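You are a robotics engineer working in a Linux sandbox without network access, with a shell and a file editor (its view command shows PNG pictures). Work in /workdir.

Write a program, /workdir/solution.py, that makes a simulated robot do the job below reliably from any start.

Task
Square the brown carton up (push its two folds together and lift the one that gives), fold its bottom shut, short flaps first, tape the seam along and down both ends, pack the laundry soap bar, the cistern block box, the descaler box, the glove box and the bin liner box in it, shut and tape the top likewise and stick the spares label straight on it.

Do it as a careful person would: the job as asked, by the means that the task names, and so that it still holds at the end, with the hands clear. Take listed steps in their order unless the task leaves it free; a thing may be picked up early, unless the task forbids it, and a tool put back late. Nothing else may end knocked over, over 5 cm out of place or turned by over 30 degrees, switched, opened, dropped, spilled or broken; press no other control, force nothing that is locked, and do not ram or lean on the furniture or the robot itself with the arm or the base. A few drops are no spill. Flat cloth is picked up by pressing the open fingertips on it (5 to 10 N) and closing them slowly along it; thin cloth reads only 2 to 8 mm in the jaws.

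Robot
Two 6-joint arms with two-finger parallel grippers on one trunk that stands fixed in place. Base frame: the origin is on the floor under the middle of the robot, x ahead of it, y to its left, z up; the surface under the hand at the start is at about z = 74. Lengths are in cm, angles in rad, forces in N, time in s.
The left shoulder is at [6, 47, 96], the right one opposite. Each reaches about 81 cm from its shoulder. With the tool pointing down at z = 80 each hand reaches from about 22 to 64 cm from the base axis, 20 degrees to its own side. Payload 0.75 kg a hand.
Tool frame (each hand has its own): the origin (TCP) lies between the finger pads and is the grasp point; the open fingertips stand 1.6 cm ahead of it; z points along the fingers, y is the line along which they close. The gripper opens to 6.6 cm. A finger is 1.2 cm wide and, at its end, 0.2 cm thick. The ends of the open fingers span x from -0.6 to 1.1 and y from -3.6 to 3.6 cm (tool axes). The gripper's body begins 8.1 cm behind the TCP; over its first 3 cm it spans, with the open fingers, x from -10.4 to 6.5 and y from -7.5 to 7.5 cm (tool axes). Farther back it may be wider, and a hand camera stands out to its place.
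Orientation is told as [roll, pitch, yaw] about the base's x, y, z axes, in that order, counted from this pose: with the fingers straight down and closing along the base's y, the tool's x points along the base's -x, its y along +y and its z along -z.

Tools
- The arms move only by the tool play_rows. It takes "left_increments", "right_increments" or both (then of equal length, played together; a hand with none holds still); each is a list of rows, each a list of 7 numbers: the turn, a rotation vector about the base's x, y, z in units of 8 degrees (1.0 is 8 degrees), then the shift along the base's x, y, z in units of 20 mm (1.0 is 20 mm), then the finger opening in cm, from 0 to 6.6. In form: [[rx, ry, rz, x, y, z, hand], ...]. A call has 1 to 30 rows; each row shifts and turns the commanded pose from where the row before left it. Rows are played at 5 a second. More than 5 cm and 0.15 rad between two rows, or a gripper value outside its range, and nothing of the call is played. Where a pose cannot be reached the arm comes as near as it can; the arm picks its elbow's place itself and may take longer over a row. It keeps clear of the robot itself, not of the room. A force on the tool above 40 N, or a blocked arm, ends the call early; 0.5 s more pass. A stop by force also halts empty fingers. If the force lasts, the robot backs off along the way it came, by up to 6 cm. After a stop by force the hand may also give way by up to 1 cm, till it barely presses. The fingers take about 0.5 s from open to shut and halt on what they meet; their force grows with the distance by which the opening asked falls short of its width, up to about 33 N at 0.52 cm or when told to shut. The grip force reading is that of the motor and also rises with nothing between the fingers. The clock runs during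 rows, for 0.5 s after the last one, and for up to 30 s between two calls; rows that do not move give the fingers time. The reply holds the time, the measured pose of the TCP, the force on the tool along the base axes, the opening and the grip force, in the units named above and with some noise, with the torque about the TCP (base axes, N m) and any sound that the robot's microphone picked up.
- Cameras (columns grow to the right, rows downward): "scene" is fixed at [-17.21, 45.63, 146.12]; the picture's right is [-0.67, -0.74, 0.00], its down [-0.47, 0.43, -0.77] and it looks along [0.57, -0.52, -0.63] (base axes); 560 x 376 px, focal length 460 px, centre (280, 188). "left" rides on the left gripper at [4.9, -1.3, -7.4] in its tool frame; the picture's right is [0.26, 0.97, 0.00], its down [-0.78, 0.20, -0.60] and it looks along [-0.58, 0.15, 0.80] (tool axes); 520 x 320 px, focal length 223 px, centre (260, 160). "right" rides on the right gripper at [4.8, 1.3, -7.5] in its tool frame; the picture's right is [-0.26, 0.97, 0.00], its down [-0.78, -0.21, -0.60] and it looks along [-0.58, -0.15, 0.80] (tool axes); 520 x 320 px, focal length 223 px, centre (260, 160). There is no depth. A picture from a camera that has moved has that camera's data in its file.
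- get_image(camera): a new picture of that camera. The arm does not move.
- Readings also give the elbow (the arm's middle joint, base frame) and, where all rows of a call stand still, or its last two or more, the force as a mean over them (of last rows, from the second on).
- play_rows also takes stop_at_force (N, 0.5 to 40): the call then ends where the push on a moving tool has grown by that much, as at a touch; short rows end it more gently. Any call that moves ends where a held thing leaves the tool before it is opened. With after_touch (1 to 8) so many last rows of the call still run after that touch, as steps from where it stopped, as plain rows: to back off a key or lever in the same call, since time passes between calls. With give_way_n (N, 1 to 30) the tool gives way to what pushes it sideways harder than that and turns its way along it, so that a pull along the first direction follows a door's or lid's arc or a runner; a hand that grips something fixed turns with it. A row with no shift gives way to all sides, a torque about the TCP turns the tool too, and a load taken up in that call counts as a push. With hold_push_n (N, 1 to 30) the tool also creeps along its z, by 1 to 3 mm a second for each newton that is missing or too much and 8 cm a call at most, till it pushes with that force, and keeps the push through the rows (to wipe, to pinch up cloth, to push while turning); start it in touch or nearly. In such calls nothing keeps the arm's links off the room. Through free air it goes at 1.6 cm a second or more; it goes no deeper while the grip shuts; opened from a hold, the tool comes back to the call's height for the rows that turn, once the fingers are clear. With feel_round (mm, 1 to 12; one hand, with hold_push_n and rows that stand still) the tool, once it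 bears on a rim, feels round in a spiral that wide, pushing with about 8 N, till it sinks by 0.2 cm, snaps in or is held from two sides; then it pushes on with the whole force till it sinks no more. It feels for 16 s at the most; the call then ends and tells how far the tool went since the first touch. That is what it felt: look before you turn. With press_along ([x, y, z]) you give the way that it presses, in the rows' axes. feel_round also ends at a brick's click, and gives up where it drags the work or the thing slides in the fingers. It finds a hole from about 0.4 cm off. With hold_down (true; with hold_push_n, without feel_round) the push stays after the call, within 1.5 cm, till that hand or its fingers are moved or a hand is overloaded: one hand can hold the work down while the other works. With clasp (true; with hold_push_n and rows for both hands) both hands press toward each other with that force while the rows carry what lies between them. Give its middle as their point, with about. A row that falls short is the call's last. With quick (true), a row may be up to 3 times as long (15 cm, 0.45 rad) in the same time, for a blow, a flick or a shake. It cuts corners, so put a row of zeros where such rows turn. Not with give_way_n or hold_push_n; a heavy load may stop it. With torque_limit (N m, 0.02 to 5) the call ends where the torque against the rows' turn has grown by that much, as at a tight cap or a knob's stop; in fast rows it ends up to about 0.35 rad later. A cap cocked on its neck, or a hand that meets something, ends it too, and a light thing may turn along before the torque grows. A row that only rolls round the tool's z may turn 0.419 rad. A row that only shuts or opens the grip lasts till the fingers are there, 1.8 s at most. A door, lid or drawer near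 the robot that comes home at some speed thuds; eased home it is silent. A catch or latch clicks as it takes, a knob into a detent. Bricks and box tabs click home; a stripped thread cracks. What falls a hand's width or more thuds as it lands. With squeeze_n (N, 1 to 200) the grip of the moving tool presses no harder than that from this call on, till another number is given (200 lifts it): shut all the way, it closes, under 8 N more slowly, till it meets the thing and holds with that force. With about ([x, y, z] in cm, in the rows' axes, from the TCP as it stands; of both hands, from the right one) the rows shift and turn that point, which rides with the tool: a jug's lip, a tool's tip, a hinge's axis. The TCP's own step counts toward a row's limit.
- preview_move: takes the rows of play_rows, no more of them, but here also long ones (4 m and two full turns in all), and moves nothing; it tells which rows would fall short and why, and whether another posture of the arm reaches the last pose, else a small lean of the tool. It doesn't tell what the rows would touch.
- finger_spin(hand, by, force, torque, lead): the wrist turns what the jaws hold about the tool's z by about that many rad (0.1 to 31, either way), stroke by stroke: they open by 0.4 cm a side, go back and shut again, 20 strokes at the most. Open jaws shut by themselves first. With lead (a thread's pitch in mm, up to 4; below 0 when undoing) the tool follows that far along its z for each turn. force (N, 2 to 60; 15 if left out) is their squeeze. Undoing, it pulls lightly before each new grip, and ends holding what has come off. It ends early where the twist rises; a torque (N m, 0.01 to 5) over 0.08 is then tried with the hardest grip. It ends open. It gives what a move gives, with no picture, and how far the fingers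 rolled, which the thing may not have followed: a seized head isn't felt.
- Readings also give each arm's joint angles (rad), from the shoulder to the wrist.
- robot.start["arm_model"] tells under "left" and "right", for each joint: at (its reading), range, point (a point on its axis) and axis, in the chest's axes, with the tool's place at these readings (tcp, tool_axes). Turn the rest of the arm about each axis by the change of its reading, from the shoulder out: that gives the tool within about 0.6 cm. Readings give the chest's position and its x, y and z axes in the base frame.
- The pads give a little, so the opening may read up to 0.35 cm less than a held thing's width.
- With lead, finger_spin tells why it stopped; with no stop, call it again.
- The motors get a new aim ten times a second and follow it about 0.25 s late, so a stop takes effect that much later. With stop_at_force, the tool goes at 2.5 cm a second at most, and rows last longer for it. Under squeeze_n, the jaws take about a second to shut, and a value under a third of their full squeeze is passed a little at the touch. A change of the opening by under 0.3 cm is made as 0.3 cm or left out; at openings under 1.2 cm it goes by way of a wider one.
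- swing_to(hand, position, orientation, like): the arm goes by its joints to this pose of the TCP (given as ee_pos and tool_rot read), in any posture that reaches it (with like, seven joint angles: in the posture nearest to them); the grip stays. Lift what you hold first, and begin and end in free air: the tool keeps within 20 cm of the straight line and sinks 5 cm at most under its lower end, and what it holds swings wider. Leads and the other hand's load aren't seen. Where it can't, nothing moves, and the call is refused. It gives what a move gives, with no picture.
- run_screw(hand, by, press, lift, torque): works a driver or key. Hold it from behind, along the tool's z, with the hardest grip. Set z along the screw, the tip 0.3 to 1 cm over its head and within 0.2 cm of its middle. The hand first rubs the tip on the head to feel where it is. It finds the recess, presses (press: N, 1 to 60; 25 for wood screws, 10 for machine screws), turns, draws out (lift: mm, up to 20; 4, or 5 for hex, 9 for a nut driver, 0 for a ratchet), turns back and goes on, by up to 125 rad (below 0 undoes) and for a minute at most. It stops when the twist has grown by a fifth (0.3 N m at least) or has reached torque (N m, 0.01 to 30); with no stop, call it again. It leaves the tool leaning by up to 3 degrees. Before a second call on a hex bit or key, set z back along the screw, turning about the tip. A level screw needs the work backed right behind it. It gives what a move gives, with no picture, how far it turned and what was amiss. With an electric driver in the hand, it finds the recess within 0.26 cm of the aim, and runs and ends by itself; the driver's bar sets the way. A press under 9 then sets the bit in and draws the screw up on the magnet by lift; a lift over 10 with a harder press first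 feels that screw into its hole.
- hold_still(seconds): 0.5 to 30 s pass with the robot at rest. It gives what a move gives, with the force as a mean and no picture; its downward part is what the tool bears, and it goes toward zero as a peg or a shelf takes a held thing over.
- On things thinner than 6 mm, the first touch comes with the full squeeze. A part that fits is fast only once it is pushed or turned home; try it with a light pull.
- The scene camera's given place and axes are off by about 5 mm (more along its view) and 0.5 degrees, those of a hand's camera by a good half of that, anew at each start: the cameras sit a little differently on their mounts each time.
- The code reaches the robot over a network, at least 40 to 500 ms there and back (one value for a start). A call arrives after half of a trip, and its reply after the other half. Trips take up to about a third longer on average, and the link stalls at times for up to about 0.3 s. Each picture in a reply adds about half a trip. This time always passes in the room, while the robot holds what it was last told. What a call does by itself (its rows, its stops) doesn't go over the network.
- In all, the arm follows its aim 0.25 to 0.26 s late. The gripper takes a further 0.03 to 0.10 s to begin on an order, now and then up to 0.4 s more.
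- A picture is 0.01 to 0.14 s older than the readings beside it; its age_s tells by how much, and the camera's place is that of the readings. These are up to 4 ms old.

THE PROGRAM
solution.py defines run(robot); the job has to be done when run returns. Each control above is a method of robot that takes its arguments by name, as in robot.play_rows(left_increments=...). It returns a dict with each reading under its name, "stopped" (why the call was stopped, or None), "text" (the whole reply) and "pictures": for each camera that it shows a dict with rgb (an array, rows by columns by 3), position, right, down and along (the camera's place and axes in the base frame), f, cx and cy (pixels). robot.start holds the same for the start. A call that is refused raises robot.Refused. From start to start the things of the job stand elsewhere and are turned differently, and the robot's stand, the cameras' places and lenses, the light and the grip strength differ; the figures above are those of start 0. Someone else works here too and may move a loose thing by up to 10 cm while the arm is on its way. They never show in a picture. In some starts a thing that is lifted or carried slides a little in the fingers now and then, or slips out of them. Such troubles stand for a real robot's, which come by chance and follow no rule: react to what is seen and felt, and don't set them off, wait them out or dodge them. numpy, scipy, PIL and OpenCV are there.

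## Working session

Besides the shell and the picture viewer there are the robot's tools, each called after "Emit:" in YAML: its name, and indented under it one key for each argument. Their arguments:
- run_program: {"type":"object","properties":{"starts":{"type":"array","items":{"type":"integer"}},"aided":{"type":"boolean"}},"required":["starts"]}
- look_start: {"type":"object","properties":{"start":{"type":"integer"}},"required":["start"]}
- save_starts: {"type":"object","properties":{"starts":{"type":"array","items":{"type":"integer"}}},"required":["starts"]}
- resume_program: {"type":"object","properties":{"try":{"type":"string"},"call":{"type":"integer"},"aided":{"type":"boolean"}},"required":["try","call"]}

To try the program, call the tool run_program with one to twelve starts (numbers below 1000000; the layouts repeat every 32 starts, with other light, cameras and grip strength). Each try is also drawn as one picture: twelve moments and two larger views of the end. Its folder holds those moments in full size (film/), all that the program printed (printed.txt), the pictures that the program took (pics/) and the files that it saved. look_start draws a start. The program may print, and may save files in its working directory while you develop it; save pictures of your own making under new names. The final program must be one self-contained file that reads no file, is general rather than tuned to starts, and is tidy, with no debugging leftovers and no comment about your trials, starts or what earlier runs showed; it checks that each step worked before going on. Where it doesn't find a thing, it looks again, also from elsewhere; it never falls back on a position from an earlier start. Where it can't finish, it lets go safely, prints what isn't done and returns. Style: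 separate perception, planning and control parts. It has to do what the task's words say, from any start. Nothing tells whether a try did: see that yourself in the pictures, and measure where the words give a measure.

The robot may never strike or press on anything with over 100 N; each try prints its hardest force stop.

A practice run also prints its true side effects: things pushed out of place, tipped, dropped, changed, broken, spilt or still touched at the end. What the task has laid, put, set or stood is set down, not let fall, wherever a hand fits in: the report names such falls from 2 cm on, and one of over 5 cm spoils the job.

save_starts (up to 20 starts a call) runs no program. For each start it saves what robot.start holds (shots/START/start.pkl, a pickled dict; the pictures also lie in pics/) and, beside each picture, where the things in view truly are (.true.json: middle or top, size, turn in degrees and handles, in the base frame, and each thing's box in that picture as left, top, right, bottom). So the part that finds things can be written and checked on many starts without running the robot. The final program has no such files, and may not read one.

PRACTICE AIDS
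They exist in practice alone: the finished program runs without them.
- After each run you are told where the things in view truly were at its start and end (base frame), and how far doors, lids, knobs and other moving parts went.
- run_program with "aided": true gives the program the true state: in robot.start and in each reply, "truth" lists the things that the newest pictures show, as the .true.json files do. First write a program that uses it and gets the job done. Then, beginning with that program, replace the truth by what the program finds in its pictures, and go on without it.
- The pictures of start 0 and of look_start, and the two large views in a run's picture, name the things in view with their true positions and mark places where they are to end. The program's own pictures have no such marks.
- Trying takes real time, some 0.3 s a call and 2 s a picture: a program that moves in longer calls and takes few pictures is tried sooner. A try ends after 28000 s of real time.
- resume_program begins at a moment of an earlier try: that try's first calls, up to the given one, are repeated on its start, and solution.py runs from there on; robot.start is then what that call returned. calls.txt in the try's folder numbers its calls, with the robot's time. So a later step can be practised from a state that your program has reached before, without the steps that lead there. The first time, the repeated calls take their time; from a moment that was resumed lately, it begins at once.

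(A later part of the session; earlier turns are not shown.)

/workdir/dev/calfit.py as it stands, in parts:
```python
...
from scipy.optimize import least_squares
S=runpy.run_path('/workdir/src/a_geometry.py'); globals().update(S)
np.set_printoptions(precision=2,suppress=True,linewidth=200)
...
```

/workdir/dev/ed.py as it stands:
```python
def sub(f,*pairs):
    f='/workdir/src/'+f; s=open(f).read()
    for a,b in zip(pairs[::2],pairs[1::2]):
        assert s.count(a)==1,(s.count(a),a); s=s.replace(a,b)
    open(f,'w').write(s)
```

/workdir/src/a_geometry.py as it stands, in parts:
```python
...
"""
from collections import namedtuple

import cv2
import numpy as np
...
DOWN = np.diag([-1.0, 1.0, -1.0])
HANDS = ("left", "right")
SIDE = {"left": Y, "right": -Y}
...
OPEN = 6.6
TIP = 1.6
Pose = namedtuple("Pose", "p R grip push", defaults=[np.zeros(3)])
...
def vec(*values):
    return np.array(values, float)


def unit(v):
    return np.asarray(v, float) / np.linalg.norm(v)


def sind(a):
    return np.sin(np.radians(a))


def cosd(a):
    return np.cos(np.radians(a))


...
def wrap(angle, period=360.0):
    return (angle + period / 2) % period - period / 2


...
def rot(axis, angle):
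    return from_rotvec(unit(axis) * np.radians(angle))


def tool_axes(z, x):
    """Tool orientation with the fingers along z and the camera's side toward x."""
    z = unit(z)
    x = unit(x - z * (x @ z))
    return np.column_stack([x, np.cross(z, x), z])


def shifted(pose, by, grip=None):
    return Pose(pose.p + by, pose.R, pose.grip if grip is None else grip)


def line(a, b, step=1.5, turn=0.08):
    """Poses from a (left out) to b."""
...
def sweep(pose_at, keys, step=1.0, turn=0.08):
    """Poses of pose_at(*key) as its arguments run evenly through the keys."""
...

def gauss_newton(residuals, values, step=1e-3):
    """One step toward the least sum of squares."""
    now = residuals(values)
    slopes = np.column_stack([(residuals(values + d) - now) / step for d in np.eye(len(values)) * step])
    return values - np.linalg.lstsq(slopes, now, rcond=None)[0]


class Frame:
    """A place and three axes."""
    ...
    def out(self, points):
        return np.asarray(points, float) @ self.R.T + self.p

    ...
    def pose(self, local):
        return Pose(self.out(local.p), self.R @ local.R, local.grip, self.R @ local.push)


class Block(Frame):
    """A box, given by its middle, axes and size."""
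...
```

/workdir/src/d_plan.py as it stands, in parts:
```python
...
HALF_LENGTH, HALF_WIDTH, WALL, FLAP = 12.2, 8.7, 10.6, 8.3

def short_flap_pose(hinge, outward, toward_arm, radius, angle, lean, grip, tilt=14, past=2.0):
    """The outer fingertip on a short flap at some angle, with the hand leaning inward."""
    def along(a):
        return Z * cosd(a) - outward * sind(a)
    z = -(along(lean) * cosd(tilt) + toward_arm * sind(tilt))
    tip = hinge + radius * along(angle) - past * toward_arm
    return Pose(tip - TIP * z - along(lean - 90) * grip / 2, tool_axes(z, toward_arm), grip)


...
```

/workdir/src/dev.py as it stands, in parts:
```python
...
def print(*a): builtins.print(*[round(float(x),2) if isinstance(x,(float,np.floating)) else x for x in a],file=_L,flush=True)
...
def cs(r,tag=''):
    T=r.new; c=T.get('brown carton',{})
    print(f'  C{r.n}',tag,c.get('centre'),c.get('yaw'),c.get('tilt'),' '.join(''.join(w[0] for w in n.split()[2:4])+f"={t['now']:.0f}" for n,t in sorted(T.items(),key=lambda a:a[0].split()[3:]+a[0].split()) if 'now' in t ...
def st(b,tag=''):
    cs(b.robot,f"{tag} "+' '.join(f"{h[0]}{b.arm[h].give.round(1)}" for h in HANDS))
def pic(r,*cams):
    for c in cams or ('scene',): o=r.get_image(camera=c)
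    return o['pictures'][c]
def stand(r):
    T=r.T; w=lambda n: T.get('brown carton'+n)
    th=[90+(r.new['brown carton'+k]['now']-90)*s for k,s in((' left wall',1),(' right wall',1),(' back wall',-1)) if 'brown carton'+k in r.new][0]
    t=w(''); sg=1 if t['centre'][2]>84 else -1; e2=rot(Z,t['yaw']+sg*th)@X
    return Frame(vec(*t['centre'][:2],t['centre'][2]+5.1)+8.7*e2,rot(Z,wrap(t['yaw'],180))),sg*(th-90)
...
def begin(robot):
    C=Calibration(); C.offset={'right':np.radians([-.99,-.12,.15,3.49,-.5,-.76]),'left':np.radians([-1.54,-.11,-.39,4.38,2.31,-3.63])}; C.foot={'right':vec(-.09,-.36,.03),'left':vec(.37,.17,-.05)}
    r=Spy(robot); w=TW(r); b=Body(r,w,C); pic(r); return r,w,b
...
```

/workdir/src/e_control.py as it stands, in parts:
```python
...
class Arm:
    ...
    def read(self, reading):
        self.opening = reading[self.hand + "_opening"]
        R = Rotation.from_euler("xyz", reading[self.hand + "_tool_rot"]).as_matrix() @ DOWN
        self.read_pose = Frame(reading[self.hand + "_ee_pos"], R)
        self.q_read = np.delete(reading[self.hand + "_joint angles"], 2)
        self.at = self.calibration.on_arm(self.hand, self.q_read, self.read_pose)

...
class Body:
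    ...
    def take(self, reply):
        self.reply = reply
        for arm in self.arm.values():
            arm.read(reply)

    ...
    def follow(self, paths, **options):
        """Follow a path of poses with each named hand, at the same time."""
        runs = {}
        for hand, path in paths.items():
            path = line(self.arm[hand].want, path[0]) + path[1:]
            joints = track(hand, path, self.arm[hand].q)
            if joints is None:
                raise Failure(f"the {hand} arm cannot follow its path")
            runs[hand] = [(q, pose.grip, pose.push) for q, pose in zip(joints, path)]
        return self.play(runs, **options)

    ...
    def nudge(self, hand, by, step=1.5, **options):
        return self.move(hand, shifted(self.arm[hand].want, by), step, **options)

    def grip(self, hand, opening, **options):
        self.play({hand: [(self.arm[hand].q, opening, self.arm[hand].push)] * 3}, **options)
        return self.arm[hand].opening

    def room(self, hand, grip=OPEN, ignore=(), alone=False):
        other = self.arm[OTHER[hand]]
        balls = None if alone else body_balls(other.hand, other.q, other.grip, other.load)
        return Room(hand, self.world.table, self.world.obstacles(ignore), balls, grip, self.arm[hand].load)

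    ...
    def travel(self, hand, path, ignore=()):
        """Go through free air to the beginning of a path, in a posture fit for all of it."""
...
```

```bash
cd /workdir && PYTHONPATH=dev python3 - <<'E'
from ed import sub
sub('d_plan.py','''def short_flap_pose(''','''def upright(x, y, z, yaw):
    return Frame((x, y, z), rot(Z, yaw))


Folds = namedtuple("Folds", "x y z yaw opening slant roll left right pitch grip depth squeeze gap",
                   defaults=(0, 0, 0, -70, -70, 0, OPEN, 0.6, 0, 0))


def fold_pose(hand, *key):
    """A hand with its open jaws round one of the two folds of the carton, seen as a four-sided tube.

    x, y, z is the tube's middle and yaw the way from the left fold to the right one. Its
    walls stand at `opening` to each other, the lower long one at `slant`; `roll` stands it
    on end. `left` and `right` tell how steeply the hands point.
    """
    k, inward = Folds(*key), SIDE[hand][1]

    def way(angle, sign=1):
        return vec(sign * cosd(angle), 0, sind(angle))
    half = HALF_LENGTH * way(k.slant) + (HALF_WIDTH - 0.4) * way(k.slant + k.opening)
    slope, wall = (k.left, k.slant) if hand == "left" else (k.right, -k.slant - k.opening)
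    z, across = way(slope, inward), inward * unit(half)
    aside = k.grip / 2 - k.depth * max(0.0, np.tan(np.radians(slope - wall)))
    p = -inward * half - k.gap * across + (k.depth - TIP) * z + aside * way(slope + 90, inward)
    tube = Frame((k.x, k.y, k.z), rot(Z, k.yaw) @ rot(X, -k.roll))
    return tube.pose(Pose(p, tool_axes(z, -Y) @ rot(Y, -k.pitch), k.grip, k.squeeze * across))


def squaring_keys(flat, stand):
    """By stages, from above the flat carton to the squared tube, standing bottom up at `stand`."""
    def on_table(along, height, **more):
        return Folds(*flat.out((along, 0, height)), flat.yaw, **more)
    apart = on_table(0, 0.5, gap=1.0)
    ajar = on_table(-1.8, 5.7, opening=38, left=-45, right=-75, squeeze=5)
    lifted = on_table(-1, 21, opening=90, slant=-35, left=0, right=-10, grip=3, depth=1.5, squeeze=4)
    aloft = lifted._replace(x=38.5, y=stand.p[1], z=flat.p[2] + 23, yaw=-90)
    on_end = aloft._replace(roll=90, pitch=30)
    down = on_end._replace(x=stand.p[0], z=flat.p[2] + 13.5, yaw=stand.yaw + 35, right=0)
    bent = down._replace(opening=130, slant=-44, left=10, right=-10, depth=0.9, grip=4)
    loose = down._replace(opening=80, slant=-32, left=-10, right=10, squeeze=0, grip=5)
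    return {
        "reach": [apart._replace(z=apart.z + 9), apart],
        "open": [apart, on_table(0, 0.5), on_table(0, 0.5, squeeze=7),
                 on_table(-0.2, 2.3, opening=12, left=-67, right=-72, squeeze=9),
                 on_table(-0.8, 4.1, opening=25, left=-57, right=-75, squeeze=7), ajar],
        "stand": [ajar, on_table(-1, 8, opening=50, slant=-8, left=-33, right=-58, grip=3.5, depth=0.8, squeeze=5),
                  on_table(-1, 13, opening=70, slant=-25, left=-20, right=-35, grip=3, depth=1.2, squeeze=4.5),
                  lifted, aloft, on_end, down._replace(z=on_end.z), down],
        "bend": [down, bent],
        "leave": [bent, loose, loose._replace(gap=3.5), loose._replace(gap=3.5, z=down.z + 10)]}


def carry_pose(x, y, z, yaw, shear, side, grip):
    """The hand pinching, from above, the middle of a long flap of the tube whose hinges' middle is at x, y, z."""
    wall = side * HALF_WIDTH * rot(Z, shear) @ Y
    return upright(x, y, z, yaw).pose(Pose(wall + (FLAP - 1.8) * Z, DOWN, grip))


def short_flap_pose(''')
E
cat > src/f_job.py <<'E'


# ======================================================================
# The job
# ======================================================================

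class Job:
    """The steps of the job, each made of looking, planning and moving."""

    def __init__(self, robot, world, body):
        self.robot, self.world, self.body, self.arm = robot, world, body, body.arm

    def rest(self, hand):
        self.body.travel(hand, [Pose(vec(30, 0, 104) + 46 * SIDE[hand], DOWN, OPEN)])

    def square_up(self, stand):
        flat = self.find_flat()
        paths = {stage: sweep_both(fold_pose, keys) for stage, keys in squaring_keys(flat, stand).items()}
        for hand in HANDS:
            self.body.travel(hand, sum((stage[hand] for stage in paths.values()), []))
        self.body.follow({hand: path[:-3] for hand, path in paths.pop("reach").items()}, free=True)
        for stage, path in paths.items():
            self.body.follow(path)
            self.note(stage)
            if stage == "bend":
                self.body.wait(8)

    def carry(self, goal, lift=10.0):
        """Pinch the open carton by a long flap and set it down at the goal."""
        tube = self.find_tube()
        yaw = goal.yaw + wrap(tube.yaw - goal.yaw - 40, 180) * -1 * 0 + wrap(tube.yaw - goal.yaw + 45, 180) - 45
        z = tube.p[2]

        def path(*keys):
            return sweep(carry_pose, [(*p[:2], z + up, turn, tube.shear, -1, grip) for p, turn, up, grip in keys])
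        reach = path((tube.p, yaw, 9, 5), (tube.p, yaw, 0, 5))
        move = path((tube.p, yaw, 0, 0), (tube.p, yaw, lift, 0), (goal.p, goal.yaw, lift, 0), (goal.p, goal.yaw, -0.1, 0))
        self.body.travel("right", reach + move)
        self.body.follow({"right": reach}, free=True)
        self.body.grip("right", 0)
        self.body.follow({"right": move})
        self.body.grip("right", 3)
        self.body.nudge("right", 8 * Z)

    def fold_short_flap(self, end):
        tube = self.find_tube()
        lean = 25 * (end > 0)
        outward, hinge = end * tube.R @ rot(Z, tube.shear) @ X, tube.out(end * HALF_LENGTH * X)

        def path(*keys):
            return sweep(lambda *key: short_flap_pose(hinge, outward, np.cross(outward, Z) * end, *key), keys)
        pinch = path((5.5, 0, lean, 0))[0]
        over = [(5.5, 0, lean, 0), (5.5, lean, lean, 0), (5.5, 62, 58, 0), (5.5, 70, 52, OPEN), (5.5, 80, 15, OPEN),
                (5.5, 95, 0, OPEN), (5.5, 115, 0, OPEN), (5.5, 140, 0, OPEN)]
        back = path(over[-1], (5.5, 90, 0, OPEN), (5.5, 55, 0, OPEN))
        self.body.travel("right", [shifted(pinch, 7 * Z, 4 + lean / 8)] + path(*over) + back)
        self.body.move("right", shifted(pinch, 0, 4 + lean / 8))
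        self.body.grip("right", 0)
        for k in zip(over, over[1:]):
            self.body.follow({"right": path(*k)})
            self.note(k[1])
        self.body.wait(8)
        self.body.follow({"right": back})
        self.body.nudge("right", 8 * Z)
E
PYTHONPATH=dev python3 - <<'E'
from ed import sub
sub('f_job.py','goal.yaw + wrap(tube.yaw - goal.yaw - 40, 180) * -1 * 0 + wrap','goal.yaw + wrap')
sub('a_geometry.py','''def gauss_newton(''','''def sweep_both(pose_at, keys, step=1.0, turn=0.08):
    """The same for both hands, in step; pose_at takes the hand first."""
    keys = np.array(keys, float)
    even = [keys[0]]
    for a, b in zip(keys, keys[1:]):
        n = max(len(sweep(partial(pose_at, hand), (a, b), step, turn)) for hand in HANDS)
        even += list(np.linspace(a, b, n)[1:])
    return {hand: [pose_at(hand, *key) for key in even] for hand in HANDS}


def gauss_newton(''','from collections import namedtuple\n','from collections import namedtuple\nfrom functools import partial\n')
sub('e_control.py','''            path = line(self.arm[hand].want, path[0]) + path[1:]
''','''            path = lead_in[hand] + lead_in[hand][-1:] * (longest - len(lead_in[hand])) + path[1:]
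''','''        runs = {}
''','''        runs, lead_in = {}, {hand: line(self.arm[hand].want, path[0]) for hand, path in paths.items()}
        longest = max(map(len, lead_in.values()))
''','''    def room(self,''','''    def wait(self, seconds):
        self.take(self.robot.hold_still(seconds=seconds))

    def room(self,''')
E
cat >> src/dev.py <<'E'
class TJ(Job):
    def note(s,tag=''): st(s.body,str(tag))
    def find_flat(s):
        t=s.robot.T['brown carton']; R=rot(Z,t['yaw']); return Frame(vec(*t['centre'][:2],74)+8.5*R[:,0],R)
    def find_tube(s):
        pic(s.robot); F,sh=stand(s.robot); F.shear=sh; up=F.p[2]>90; F.p[2]=93 if up else 85
        s.world.carton=Block(vec(*F.p[:2],74+(F.p[2]+8.5-74)/2),F.R,(25+17*abs(sind(sh)),17.8,F.p[2]+8.5-74)); print('  tube',F.p,F.yaw,sh); return F
def job(robot):
    r,w,b=begin(robot); return r,w,b,TJ(r,w,b)
E
dev/b <<'E'
def run(robot):
    r,w,b,J=job(robot)
    J.square_up(upright(38,-10,0,-105)); J.find_tube(); J.rest('left')
    J.carry(upright(35,-6,0,5)); J.fold_short_flap(-1); J.fold_short_flap(1); J.find_tube(); cs(r)
E
python3 - <<'E'
s=open('/workdir/dev/dry').read()
s=s.replace("    def hold_still(s","""    def swing_to(s,hand,position,orientation,like):
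        o[hand+'_ee_pos']=np.array(position); o[hand+'_tool_rot']=orientation; o[hand+'_joint angles']=like; return dict(o)
    def hold_still(s""")
open('/workdir/dev/dry','w').write(s)
E
dev/dry 039_start10 0 1500
```

```text
EXC Failure('the left arm finds no way to where it has to go') [('run', 917), ('square_up', 806), ('travel', 779)]
```

```bash
cd /workdir; ls; ls src dev; wc -l src/*; cat src/a_geometry.py
```

```text
dev
pics
runs
shots
solution.py
src
start0
v
dev:
S.py
armfit.py
b
batest.py
calfit.py
calfit2.py
camerr.py
clear.py
dry
ed.py
l
mont.py
rect.py
v
z

src:
a_geometry.py
b_perception.py
c_travel.py
d_plan.py
dev.py
devend.py
e_control.py
exp.py
f_job.py
lib0.py
x0.py
  241 src/a_geometry.py
  154 src/b_perception.py
   86 src/c_travel.py
  135 src/d_plan.py
   64 src/dev.py
    6 src/devend.py
  170 src/e_control.py
    4 src/exp.py
   64 src/f_job.py
  221 src/lib0.py
   48 src/x0.py
 1193 total
"""Erect a flat carton, tape its bottom, pack it, tape its top and label it.

Parts, in order: geometry, arm model, perception, planning, control, the job.
Lengths are in cm, angles in degrees unless they are joint angles.
"""
from collections import namedtuple
from functools import partial

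import cv2
import numpy as np
from scipy import ndimage, optimize, sparse
from scipy.sparse import csgraph
from scipy.spatial.distance import cdist
from scipy.spatial.transform import Rotation

# ======================================================================
# Geometry
# ======================================================================

X, Y, Z = np.eye(3)
DOWN = np.diag([-1.0, 1.0, -1.0])
HANDS = ("left", "right")
SIDE = {"left": Y, "right": -Y}
OTHER = {"left": "right", "right": "left"}
OPEN = 6.6
TIP = 1.6

Pose = namedtuple("Pose", "p R grip push", defaults=[np.zeros(3)])


class Failure(Exception):
    """A step of the job could not be done."""


def vec(*values):
    return np.array(values, float)


def unit(v):
    return np.asarray(v, float) / np.linalg.norm(v)


def sind(a):
    return np.sin(np.radians(a))


def cosd(a):
    return np.cos(np.radians(a))


def heading(v):
    return np.degrees(np.arctan2(v[1], v[0]))


def wrap(angle, period=360.0):
    return (angle + period / 2) % period - period / 2


def from_rotvec(w):
    return cv2.Rodrigues(np.asarray(w, float))[0]


def to_rotvec(R):
    return Rotation.from_matrix(R).as_rotvec()


def rot(axis, angle):
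    return from_rotvec(unit(axis) * np.radians(angle))


def tool_axes(z, x):
    """Tool orientation with the fingers along z and the camera's side toward x."""
    z = unit(z)
    x = unit(x - z * (x @ z))
    return np.column_stack([x, np.cross(z, x), z])


def shifted(pose, by, grip=None):
    return Pose(pose.p + by, pose.R, pose.grip if grip is None else grip)


def line(a, b, step=1.5, turn=0.08):
    """Poses from a (left out) to b."""
    w = to_rotvec(b.R @ a.R.T)
    n = int(np.ceil(max(np.linalg.norm(b.p - a.p) / step, np.linalg.norm(w) / turn,
                        np.linalg.norm(b.push - a.push) / 4, 1e-6)))
    return [Pose(a.p + (b.p - a.p) * t, from_rotvec(w * t) @ a.R, b.grip, a.push + (b.push - a.push) * t)
            for t in np.arange(1, n + 1) / n]


def sweep(pose_at, keys, step=1.0, turn=0.08):
    """Poses of pose_at(*key) as its arguments run evenly through the keys."""
    path = [pose_at(*keys[0])]
    for a, b in zip(keys, keys[1:]):
        a, b = vec(*a), vec(*b)
        middle, end = pose_at(*(a + b) / 2), pose_at(*b)
        n = len(line(path[-1], middle, step, turn)) + len(line(middle, end, step, turn))
        path += [pose_at(*(a + (b - a) * t)) for t in np.arange(1, n + 1) / n]
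    return path


def sweep_both(pose_at, keys, step=1.0, turn=0.08):
    """The same for both hands, in step; pose_at takes the hand first."""
    keys = np.array(keys, float)
    even = [keys[0]]
    for a, b in zip(keys, keys[1:]):
        n = max(len(sweep(partial(pose_at, hand), (a, b), step, turn)) for hand in HANDS)
        even += list(np.linspace(a, b, n)[1:])
    return {hand: [pose_at(hand, *key) for key in even] for hand in HANDS}


def gauss_newton(residuals, values, step=1e-3):
    """One step toward the least sum of squares."""
    now = residuals(values)
    slopes = np.column_stack([(residuals(values + d) - now) / step for d in np.eye(len(values)) * step])
    return values - np.linalg.lstsq(slopes, now, rcond=None)[0]


class Frame:
    """A place and three axes."""

    def __init__(self, p, R):
        self.p, self.R = np.asarray(p, float), np.asarray(R, float)

    @property
    def yaw(self):
        return heading(self.R[:, 0])

    def out(self, points):
        return np.asarray(points, float) @ self.R.T + self.p

    def into(self, points):
        return (np.asarray(points, float) - self.p) @ self.R

    def pose(self, local):
        return Pose(self.out(local.p), self.R @ local.R, local.grip, self.R @ local.push)


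class Block(Frame):
    """A box, given by its middle, axes and size."""

    def __init__(self, p, R, size):
        super().__init__(p, R)
        self.size = np.asarray(size, float)

    def distance(self, points):
        d = np.abs(self.into(points)) - self.size / 2
        return np.linalg.norm(np.maximum(d, 0), axis=-1) + np.minimum(d.max(axis=-1), 0)

    def surface(self, spacing=2.5):
        ticks = [np.linspace(-1, 1, int(np.ceil(s / spacing)) + 1) for s in self.size]
        grid = np.stack(np.meshgrid(*ticks), -1).reshape(-1, 3)
        return self.out(grid[np.abs(grid).max(1) == 1] * self.size / 2)


def span(low, high):
    """The upright block between two corners."""
    low, high = vec(*low), vec(*high)
    return Block((low + high) / 2, np.eye(3), high - low)


# ======================================================================
# Arm model
# ======================================================================

UPPER_ARM, FOREARM, HAND_LENGTH, ELBOW_OFFSET = 30.58, 30.0, 20.0, 0.196
REACH = 59.4
JOINT_LOW = vec(-3.0, -1.75, 0.1, -2.92, -1.74, -2.92)
JOINT_HIGH = vec(3.0, 1.18, 3.0, 2.92, 2.11, 2.92)
FRICTION_LAG = np.radians([0.17, 0.56, 0.45, 0.2, 0.22, 0.18])
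GRAVITY_SAG = np.radians([0.0, 0.92, 0.8, 1.0, 1.05, 0.0]) / 50
STIFFNESS = 100 * vec(43, 265, 227, 78, 37, 10.4)
FLANGE = np.array([[0.0, 0, 1], [0, 1, 0], [-1, 0, 0]])

GRIPPER_BODY = np.vstack([span(low, high).surface() for low, high in (
    ((-2.5, -7.5, -9.9), (2.5, 7.5, -7.4)),
    ((4.5, -2.5, -8.8), (6.5, 2.5, -6.6)),
    ((-11.5, -2.3, -14.2), (-6.5, 2.3, -10.1)),
    ((-3.5, -3.5, -22.4), (3.5, 3.5, -9.9)))])
FINGER = np.array([(s * w, y, TIP - d) for s in (-1, 1) for d, w, t in (
    (0, 0.5, 0.2), (1.5, 1.0, 0.9), (3, 1.5, 1.6), (5, 2.1, 2.5), (7, 2.5, 2.5)) for y in (0, t)])


def gripper_points(grip):
    finger = FINGER + Y * grip / 2
    return np.vstack([finger, finger * (1, -1, 1), GRIPPER_BODY])


def shoulder(hand):
    return vec(6, 0, 96) + 47 * SIDE[hand]


def forward(hand, q):
    """TCP, tool axes, and each joint's point and axis."""
    sign = -SIDE[hand][1]
    waist = from_rotvec(Z * sign * q[0])
    fore = waist @ from_rotvec(Y * (q[1] + q[2] - np.pi / 2))
    rolled = fore @ from_rotvec(X * sign * q[3])
    R = rolled @ from_rotvec(Y * q[4]) @ from_rotvec(X * sign * q[5]) @ FLANGE
    base = shoulder(hand)
    elbow = base + waist @ from_rotvec(Y * (q[1] + ELBOW_OFFSET)) @ Z * UPPER_ARM
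    wrist = elbow + fore[:, 0] * FOREARM
    points = np.array([base, base, elbow, wrist, wrist, wrist])
    axes = np.array([sign * Z, waist[:, 1], waist[:, 1], sign * fore[:, 0], rolled[:, 1], sign * R[:, 2]])
    return wrist + HAND_LENGTH * R[:, 2], R, points, axes


def postures(hand, pose):
    """All joint angles that reach the pose."""
    sign = -SIDE[hand][1]
    w = pose.p - HAND_LENGTH * pose.R[:, 2] - shoulder(hand)
    dist = np.linalg.norm(w)
    if not 12 < dist < REACH:
        return []
    waist, rise = np.arctan2(w[1], w[0]), np.arcsin(w[2] / dist)
    at_shoulder = np.arccos((UPPER_ARM ** 2 + dist ** 2 - FOREARM ** 2) / (2 * UPPER_ARM * dist))
    pitch = np.arccos((FOREARM ** 2 + dist ** 2 - UPPER_ARM ** 2) / (2 * FOREARM * dist)) - rise
    lift = np.pi / 2 - rise - at_shoulder - ELBOW_OFFSET
    W = (from_rotvec(Z * waist) @ from_rotvec(Y * pitch)).T @ pose.R @ FLANGE.T
    found = [vec(sign * waist, lift, pitch + np.pi / 2 - lift,
                 sign * np.arctan2(f * W[1, 0], -f * W[2, 0]),
                 f * np.arccos(np.clip(W[0, 0], -1, 1)),
                 sign * np.arctan2(f * W[0, 1], f * W[0, 2])) for f in (1, -1)]
    return [q for q in found if (q > JOINT_LOW).all() and (q < JOINT_HIGH).all()]


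def track(hand, path, q):
    """Joint angles along a path that begins near q; None if the arm cannot follow it."""
    joints = []
    for pose in path:
        near = [n for n in postures(hand, pose) if np.abs(n - q).max() < 0.7]
        if not near:
            return None
        q = near[0]
        joints.append(q)
    return joints


def entries(hand, path):
    """The postures at the path's first pose from which all of it can be followed."""
    return [q for q in postures(hand, path[0]) if track(hand, path, q)]
```

```bash
cd /workdir; cat src/b_perception.py src/c_travel.py
```

```text
# ======================================================================
# Perception: cameras
# ======================================================================

class View(Frame):
    """A picture, with its camera's place and axes (right, down, along)."""

    def __init__(self, name, picture, q):
        axes = np.column_stack([picture["right"], picture["down"], picture["along"]])
        super().__init__(picture["position"], Rotation.from_matrix(axes).as_matrix())
        self.name, self.q, self.given = name, q, Frame(self.p, self.R)
        self.rgb, self.f = np.asarray(picture["rgb"], np.uint8), picture["f"]
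        self.centre = vec(picture["cx"], picture["cy"]) - 0.5

    def project(self, points):
        local = self.into(points)
        return local[..., :2] / np.maximum(local[..., 2:], 0.1) * self.f + self.centre

    def rays(self, pixels):
        flat = (np.asarray(pixels, float) - self.centre) / self.f
        return np.concatenate([flat, np.ones_like(flat[..., :1])], -1) @ self.R.T

    def at_height(self, pixels, z):
        rays = self.rays(pixels)
        return self.p + rays * (z - self.p[2]) / np.minimum(rays[..., 2:], -0.02)


class Calibration:
    """How the arms and cameras differ from their readings.

    For each camera: the shift and turn of its mount; for those on an arm also the
    shift of the arm's foot and the offsets of its joints.
    """

    SPREAD = np.array([
        *[[0.2, 0.2, 0.4] + [0.004] * 3 + [0.4, 0.4, 0.08] + [0.015, 0.005, 0.008, 0.05, 0.025, 0.045]] * 2,
        [0.4, 0.4, 0.7] + [0.007] * 3 + [0.0] * 9])

    def __init__(self, values=None):
        table = np.zeros(self.SPREAD.shape)
        if values is not None:
            table[self.SPREAD > 0] = values * self.SPREAD[self.SPREAD > 0]
        rows = dict(zip((*HANDS, "scene"), table))
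        self.mount = {name: Frame(row[:3], from_rotvec(row[3:6])) for name, row in rows.items()}
        self.foot = {hand: rows[hand][6:9] for hand in HANDS}
        self.offset = {hand: rows[hand][9:] for hand in HANDS}

    def on_arm(self, hand, q, frame):
        """Where a frame that rides on the tool truly is, at these joint readings."""
        read, true = Frame(*forward(hand, q)[:2]), Frame(*forward(hand, q + self.offset[hand])[:2])
        return Frame(true.out(read.into(frame.p)) + self.foot[hand], true.R @ read.R.T @ frame.R)

    def camera(self, view):
        frame = self.on_arm(view.name, view.q, view.given) if view.name in HANDS else view.given
        return Frame(frame.out(self.mount[view.name].p), frame.R @ self.mount[view.name].R)

    def correct(self, view):
        frame = self.camera(view)
        view.p, view.R = frame.p, frame.R
        return view


def finger_mask(views):
    """The part of a hand camera's pictures that stays dark whatever it looks at."""
    brightest = np.percentile([cv2.blur(view.rgb.max(2), (3, 3)) for view in views], 90, axis=0)
    return ndimage.binary_dilation(brightest < 0.5 * np.percentile(brightest, 75), iterations=4)


def features(view, hidden):
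    gray = cv2.resize(cv2.cvtColor(view.rgb, cv2.COLOR_RGB2GRAY), None, fx=2, fy=2, interpolation=cv2.INTER_CUBIC)
    free = None if hidden is None else np.kron(~hidden, np.ones((2, 2))).astype(np.uint8)
    keys, words = cv2.SIFT_create(1500, contrastThreshold=0.025, enable_precise_upscale=True).detectAndCompute(gray, free)
    if not keys:
        return np.zeros((0, 2)), np.zeros((0, 128))
    return (np.array([k.pt for k in keys]) - 0.5) / 2, np.sqrt(words / words.sum(1, keepdims=True))


def match(a, b, found_a, found_b, slack):
    """Pairs of features that look alike and whose rays nearly meet ahead of both cameras."""
    ra, rb = (r / np.linalg.norm(r, axis=1, keepdims=True) for r in (a.rays(found_a[0]), b.rays(found_b[0])))
    if min(len(ra), len(rb)) < 2:
        return []
    base = unit(b.p - a.p)
    na, nb = np.cross(base, ra), np.cross(base, rb)
    scale = np.hypot(np.linalg.norm(na, axis=1)[:, None], np.linalg.norm(nb, axis=1))
    meets = (np.abs(na @ rb.T) < slack * scale) & (na @ nb.T > 0) & ((ra @ base)[:, None] - rb @ base > -slack)
    unlike = np.sqrt(np.maximum(2 - 2 * found_a[1] @ found_b[1].T, 0))
    unlike[~meets] = 0.62
    best, second = unlike.argmin(1), np.partition(unlike, 1, axis=1)[:, 1]
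    return [(i, j) for i, j in enumerate(best)
            if unlike[i, j] < min(0.45, 0.8 * second[i]) and unlike[:, j].argmin() == i]


class Tracks:
    """Spots that are seen in several views."""

    def __init__(self, views, found, slack, chained):
        self.views = views
        pixels = np.vstack([f[0] for f in found])
        owner = np.concatenate([np.full(len(f[0]), k) for k, f in enumerate(found)])
        first = np.searchsorted(owner, range(len(views)))
        pairs = np.array([(first[a] + i, first[b] + j) for a in range(len(views)) for b in range(a)
                          if np.linalg.norm(views[a].p - views[b].p) > 2
                          for i, j in match(views[a], views[b], found[a], found[b], slack)], int).reshape(-1, 2)
        members, self.track = pairs.ravel(), np.arange(pairs.size) // 2
        if chained:
            links = sparse.coo_matrix((np.ones(len(pairs)), pairs.T), shape=(len(owner),) * 2)
            members = np.unique(pairs)
            self.track = np.unique(csgraph.connected_components(links)[1][members], return_inverse=True)[1]
        self.owner, self.pixels = owner[members], pixels[members]
        self.focal = np.array([view.f for view in views])[self.owner]
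        self.flat = (self.pixels - np.array([view.centre for view in views])[self.owner]) / self.focal[:, None]
        self.range = np.full(len(members), 40.0)
        self.sum = sparse.csr_matrix((np.ones(len(members)), (self.track, np.arange(len(members)))))

    def errors(self, cameras):
        """By how many pixels each sighting misses the place where its track's rays meet."""
        p, R = np.array([c.p for c in cameras])[self.owner], np.array([c.R for c in cameras])[self.owner]
        normals = R[:, :, :2] - R[:, :, 2:] * self.flat[:, None, :]
        weighted = normals @ normals.transpose(0, 2, 1) / self.range[:, None, None] ** 2
        left = (self.sum @ weighted.reshape(-1, 9)).reshape(-1, 3, 3) + 1e-12 * np.eye(3)
        self.points = np.linalg.solve(left, (self.sum @ np.einsum("nij,nj->ni", weighted, p))[..., None])[..., 0]
        local = np.einsum("ni,nij->nj", self.points[self.track] - p, R)
        self.depth = np.maximum(local[:, 2], 5.0)
        return (local[:, :2] / self.depth[:, None] - self.flat) * self.focal[:, None]

    def misses(self, cameras):
        """For each sighting, the error of its whole track; endless for spots too near or too far."""
        self.errors(cameras)
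        self.range = self.depth
        squares = (self.errors(cameras) ** 2).sum(1) + 1e9 * ((self.depth < 12) | (self.depth > 400))
        return np.sqrt(self.sum @ squares / (np.bincount(self.track) - 1))[self.track]


def calibrate(views, hidden):
    """The calibration under which the views agree best, and how many sightings each camera has in it."""
    found = [features(view, hidden.get(view.name)) for view in views]
    values = np.zeros(np.count_nonzero(Calibration.SPREAD))

    def cameras(v):
        calibration = Calibration(v)
        return [calibration.camera(view) for view in views]

    for slack, chained, tolerances in ((0.11, False, (16, 10, 6, 4, 2.5, 1.5)), (0.012, False, (1.5, 1)),
                                       (0.005, True, (1.5, 1, 1, 0.8, 0.8))):
        tracks = Tracks([Calibration(values).correct(view) for view in views], found, slack, chained)
        for tolerance in tolerances:
            miss = tracks.misses(cameras(values))
            scale = (1 / (1 + (miss / tolerance) ** 2) / tolerance)[:, None]
            values = gauss_newton(lambda v: np.r_[(tracks.errors(cameras(v)) * scale).ravel(), v], values)
    good = np.array([view.name for view in views])[tracks.owner[miss < 1]]
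    return Calibration(values), {hand: np.sum(good == hand) for hand in HANDS}, tracks, miss


# ======================================================================
# Planning: free moves
# ======================================================================

PLATFORM = span((-30, -65, 60), (17.7, 65, 83))


def body_balls(hand, q, grip, load=None):
    """Centres and radii of balls that cover an arm, its gripper and its load."""
    p, R, points, _ = forward(hand, q)
    local = gripper_points(grip) if load is None else np.vstack([gripper_points(grip), load])
    links = np.vstack([np.linspace(points[0], points[2], 7)[4:], np.linspace(points[2], points[3], 8)[1:]])
    return np.vstack([local @ R.T + p, links]), np.r_[np.zeros(len(local)), np.full(len(links), 4.5)]


class Room:
    """What one arm has to keep clear of."""

    def __init__(self, hand, table, blocks, other_arm, grip, load):
        self.hand, self.table, self.grip, self.load = hand, table, grip, load
        self.blocks = [PLATFORM, Block(shoulder(hand) - 6 * Z, np.eye(3), (16, 16, 20)), *blocks]
        self.other_arm = other_arm

    def clearance(self, q):
        centres, radii = body_balls(self.hand, q, self.grip, self.load)
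        gaps = [centres[:, 2] - self.table] + [b.distance(centres) for b in self.blocks]
        if self.other_arm is not None:
            gaps.append((cdist(centres, self.other_arm[0]) - self.other_arm[1]).min(1) - 2.0)
        return (np.min(gaps, axis=0) - radii).min()

    def is_free(self, a, b, margin):
        """Whether the straight way in joint space keeps the margin, or what its ends have of it."""
        n = int(np.abs((b - a) * (60, 60, 45, 25, 25, 20)).sum() / 4) + 2
        first, last = (min(margin, self.clearance(q) - 0.3) for q in (a, b))
        order = sorted(range(1, n), key=lambda k: (k % 4, abs(k - n / 2)))
        return all(self.clearance(a + (b - a) * k / n) >= min(margin, first + 0.2 * (k - 1), last + 0.2 * (n - 1 - k))
                   for k in order)

    def route(self, start, goal, margin=2.5):
        """Joint-space waypoints from start to goal, or None."""
        if self.is_free(start, goal, margin):
            return [start, goal]
        stops = []
        for q in (start, goal):
            p, R = forward(self.hand, q)[:2]
            inward = unit((shoulder(self.hand) - p) * (1, 1, 0))
            for by in (6 * Z, -7 * R[:, 2], 10 * Z + 6 * inward, 18 * Z + 12 * inward, 8 * Z + 15 * SIDE[self.hand]):
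                stops += postures(self.hand, Pose(p + by, R, 0))
        rng = np.random.default_rng(0)
        for spread in np.linspace(0.15, 0.7, 60):
            q = start + (goal - start) * rng.uniform() + rng.normal(0, spread, 6) - vec(0, 0.3, 0, 0, 0, 0)
            stops.append(np.clip(q, JOINT_LOW + 0.25, JOINT_HIGH - 0.1))
        nodes = [start, goal] + [q for q in stops if abs(q[4]) > 0.3 and self.clearance(q) > margin + 0.5]
        cost = cdist(*[np.array(nodes) * (2, 2, 1.5, 0.7, 1, 0.5)] * 2) + 0.3
        checked = {(0, 1)}
        cost[0, 1] = np.inf
        for _ in range(300):
            before = csgraph.dijkstra(cost, indices=0, return_predecessors=True)[1]
            if before[1] < 0:
                return None
            chain = [1]
            while chain[0] != 0:
                chain.insert(0, before[chain[0]])
            for a, b in zip(chain, chain[1:]):
                if (a, b) not in checked and not self.is_free(nodes[a], nodes[b], margin):
                    cost[a, b] = np.inf
                    break
                checked.add((a, b))
            else:
                return [nodes[k] for k in chain]
        return None


def joint_steps(hand, a, b):
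    """An eased run of joint angles from a (left out) to b, each step fit for a row."""
    n = 2
    while True:
        run = [a + (b - a) * (1 - np.cos(np.pi * k / n)) / 2 for k in range(n + 1)]
        poses = [forward(hand, q)[:2] for q in run]
        if np.abs(np.diff(run, axis=0)).max() < 0.2 and all(
                np.linalg.norm(u[0] - v[0]) < 3.2 and np.trace(u[1] @ v[1].T) > 1 + 2 * np.cos(0.12)
                for u, v in zip(poses, poses[1:])):
            return run[1:]
        n += 1 + n // 6
```

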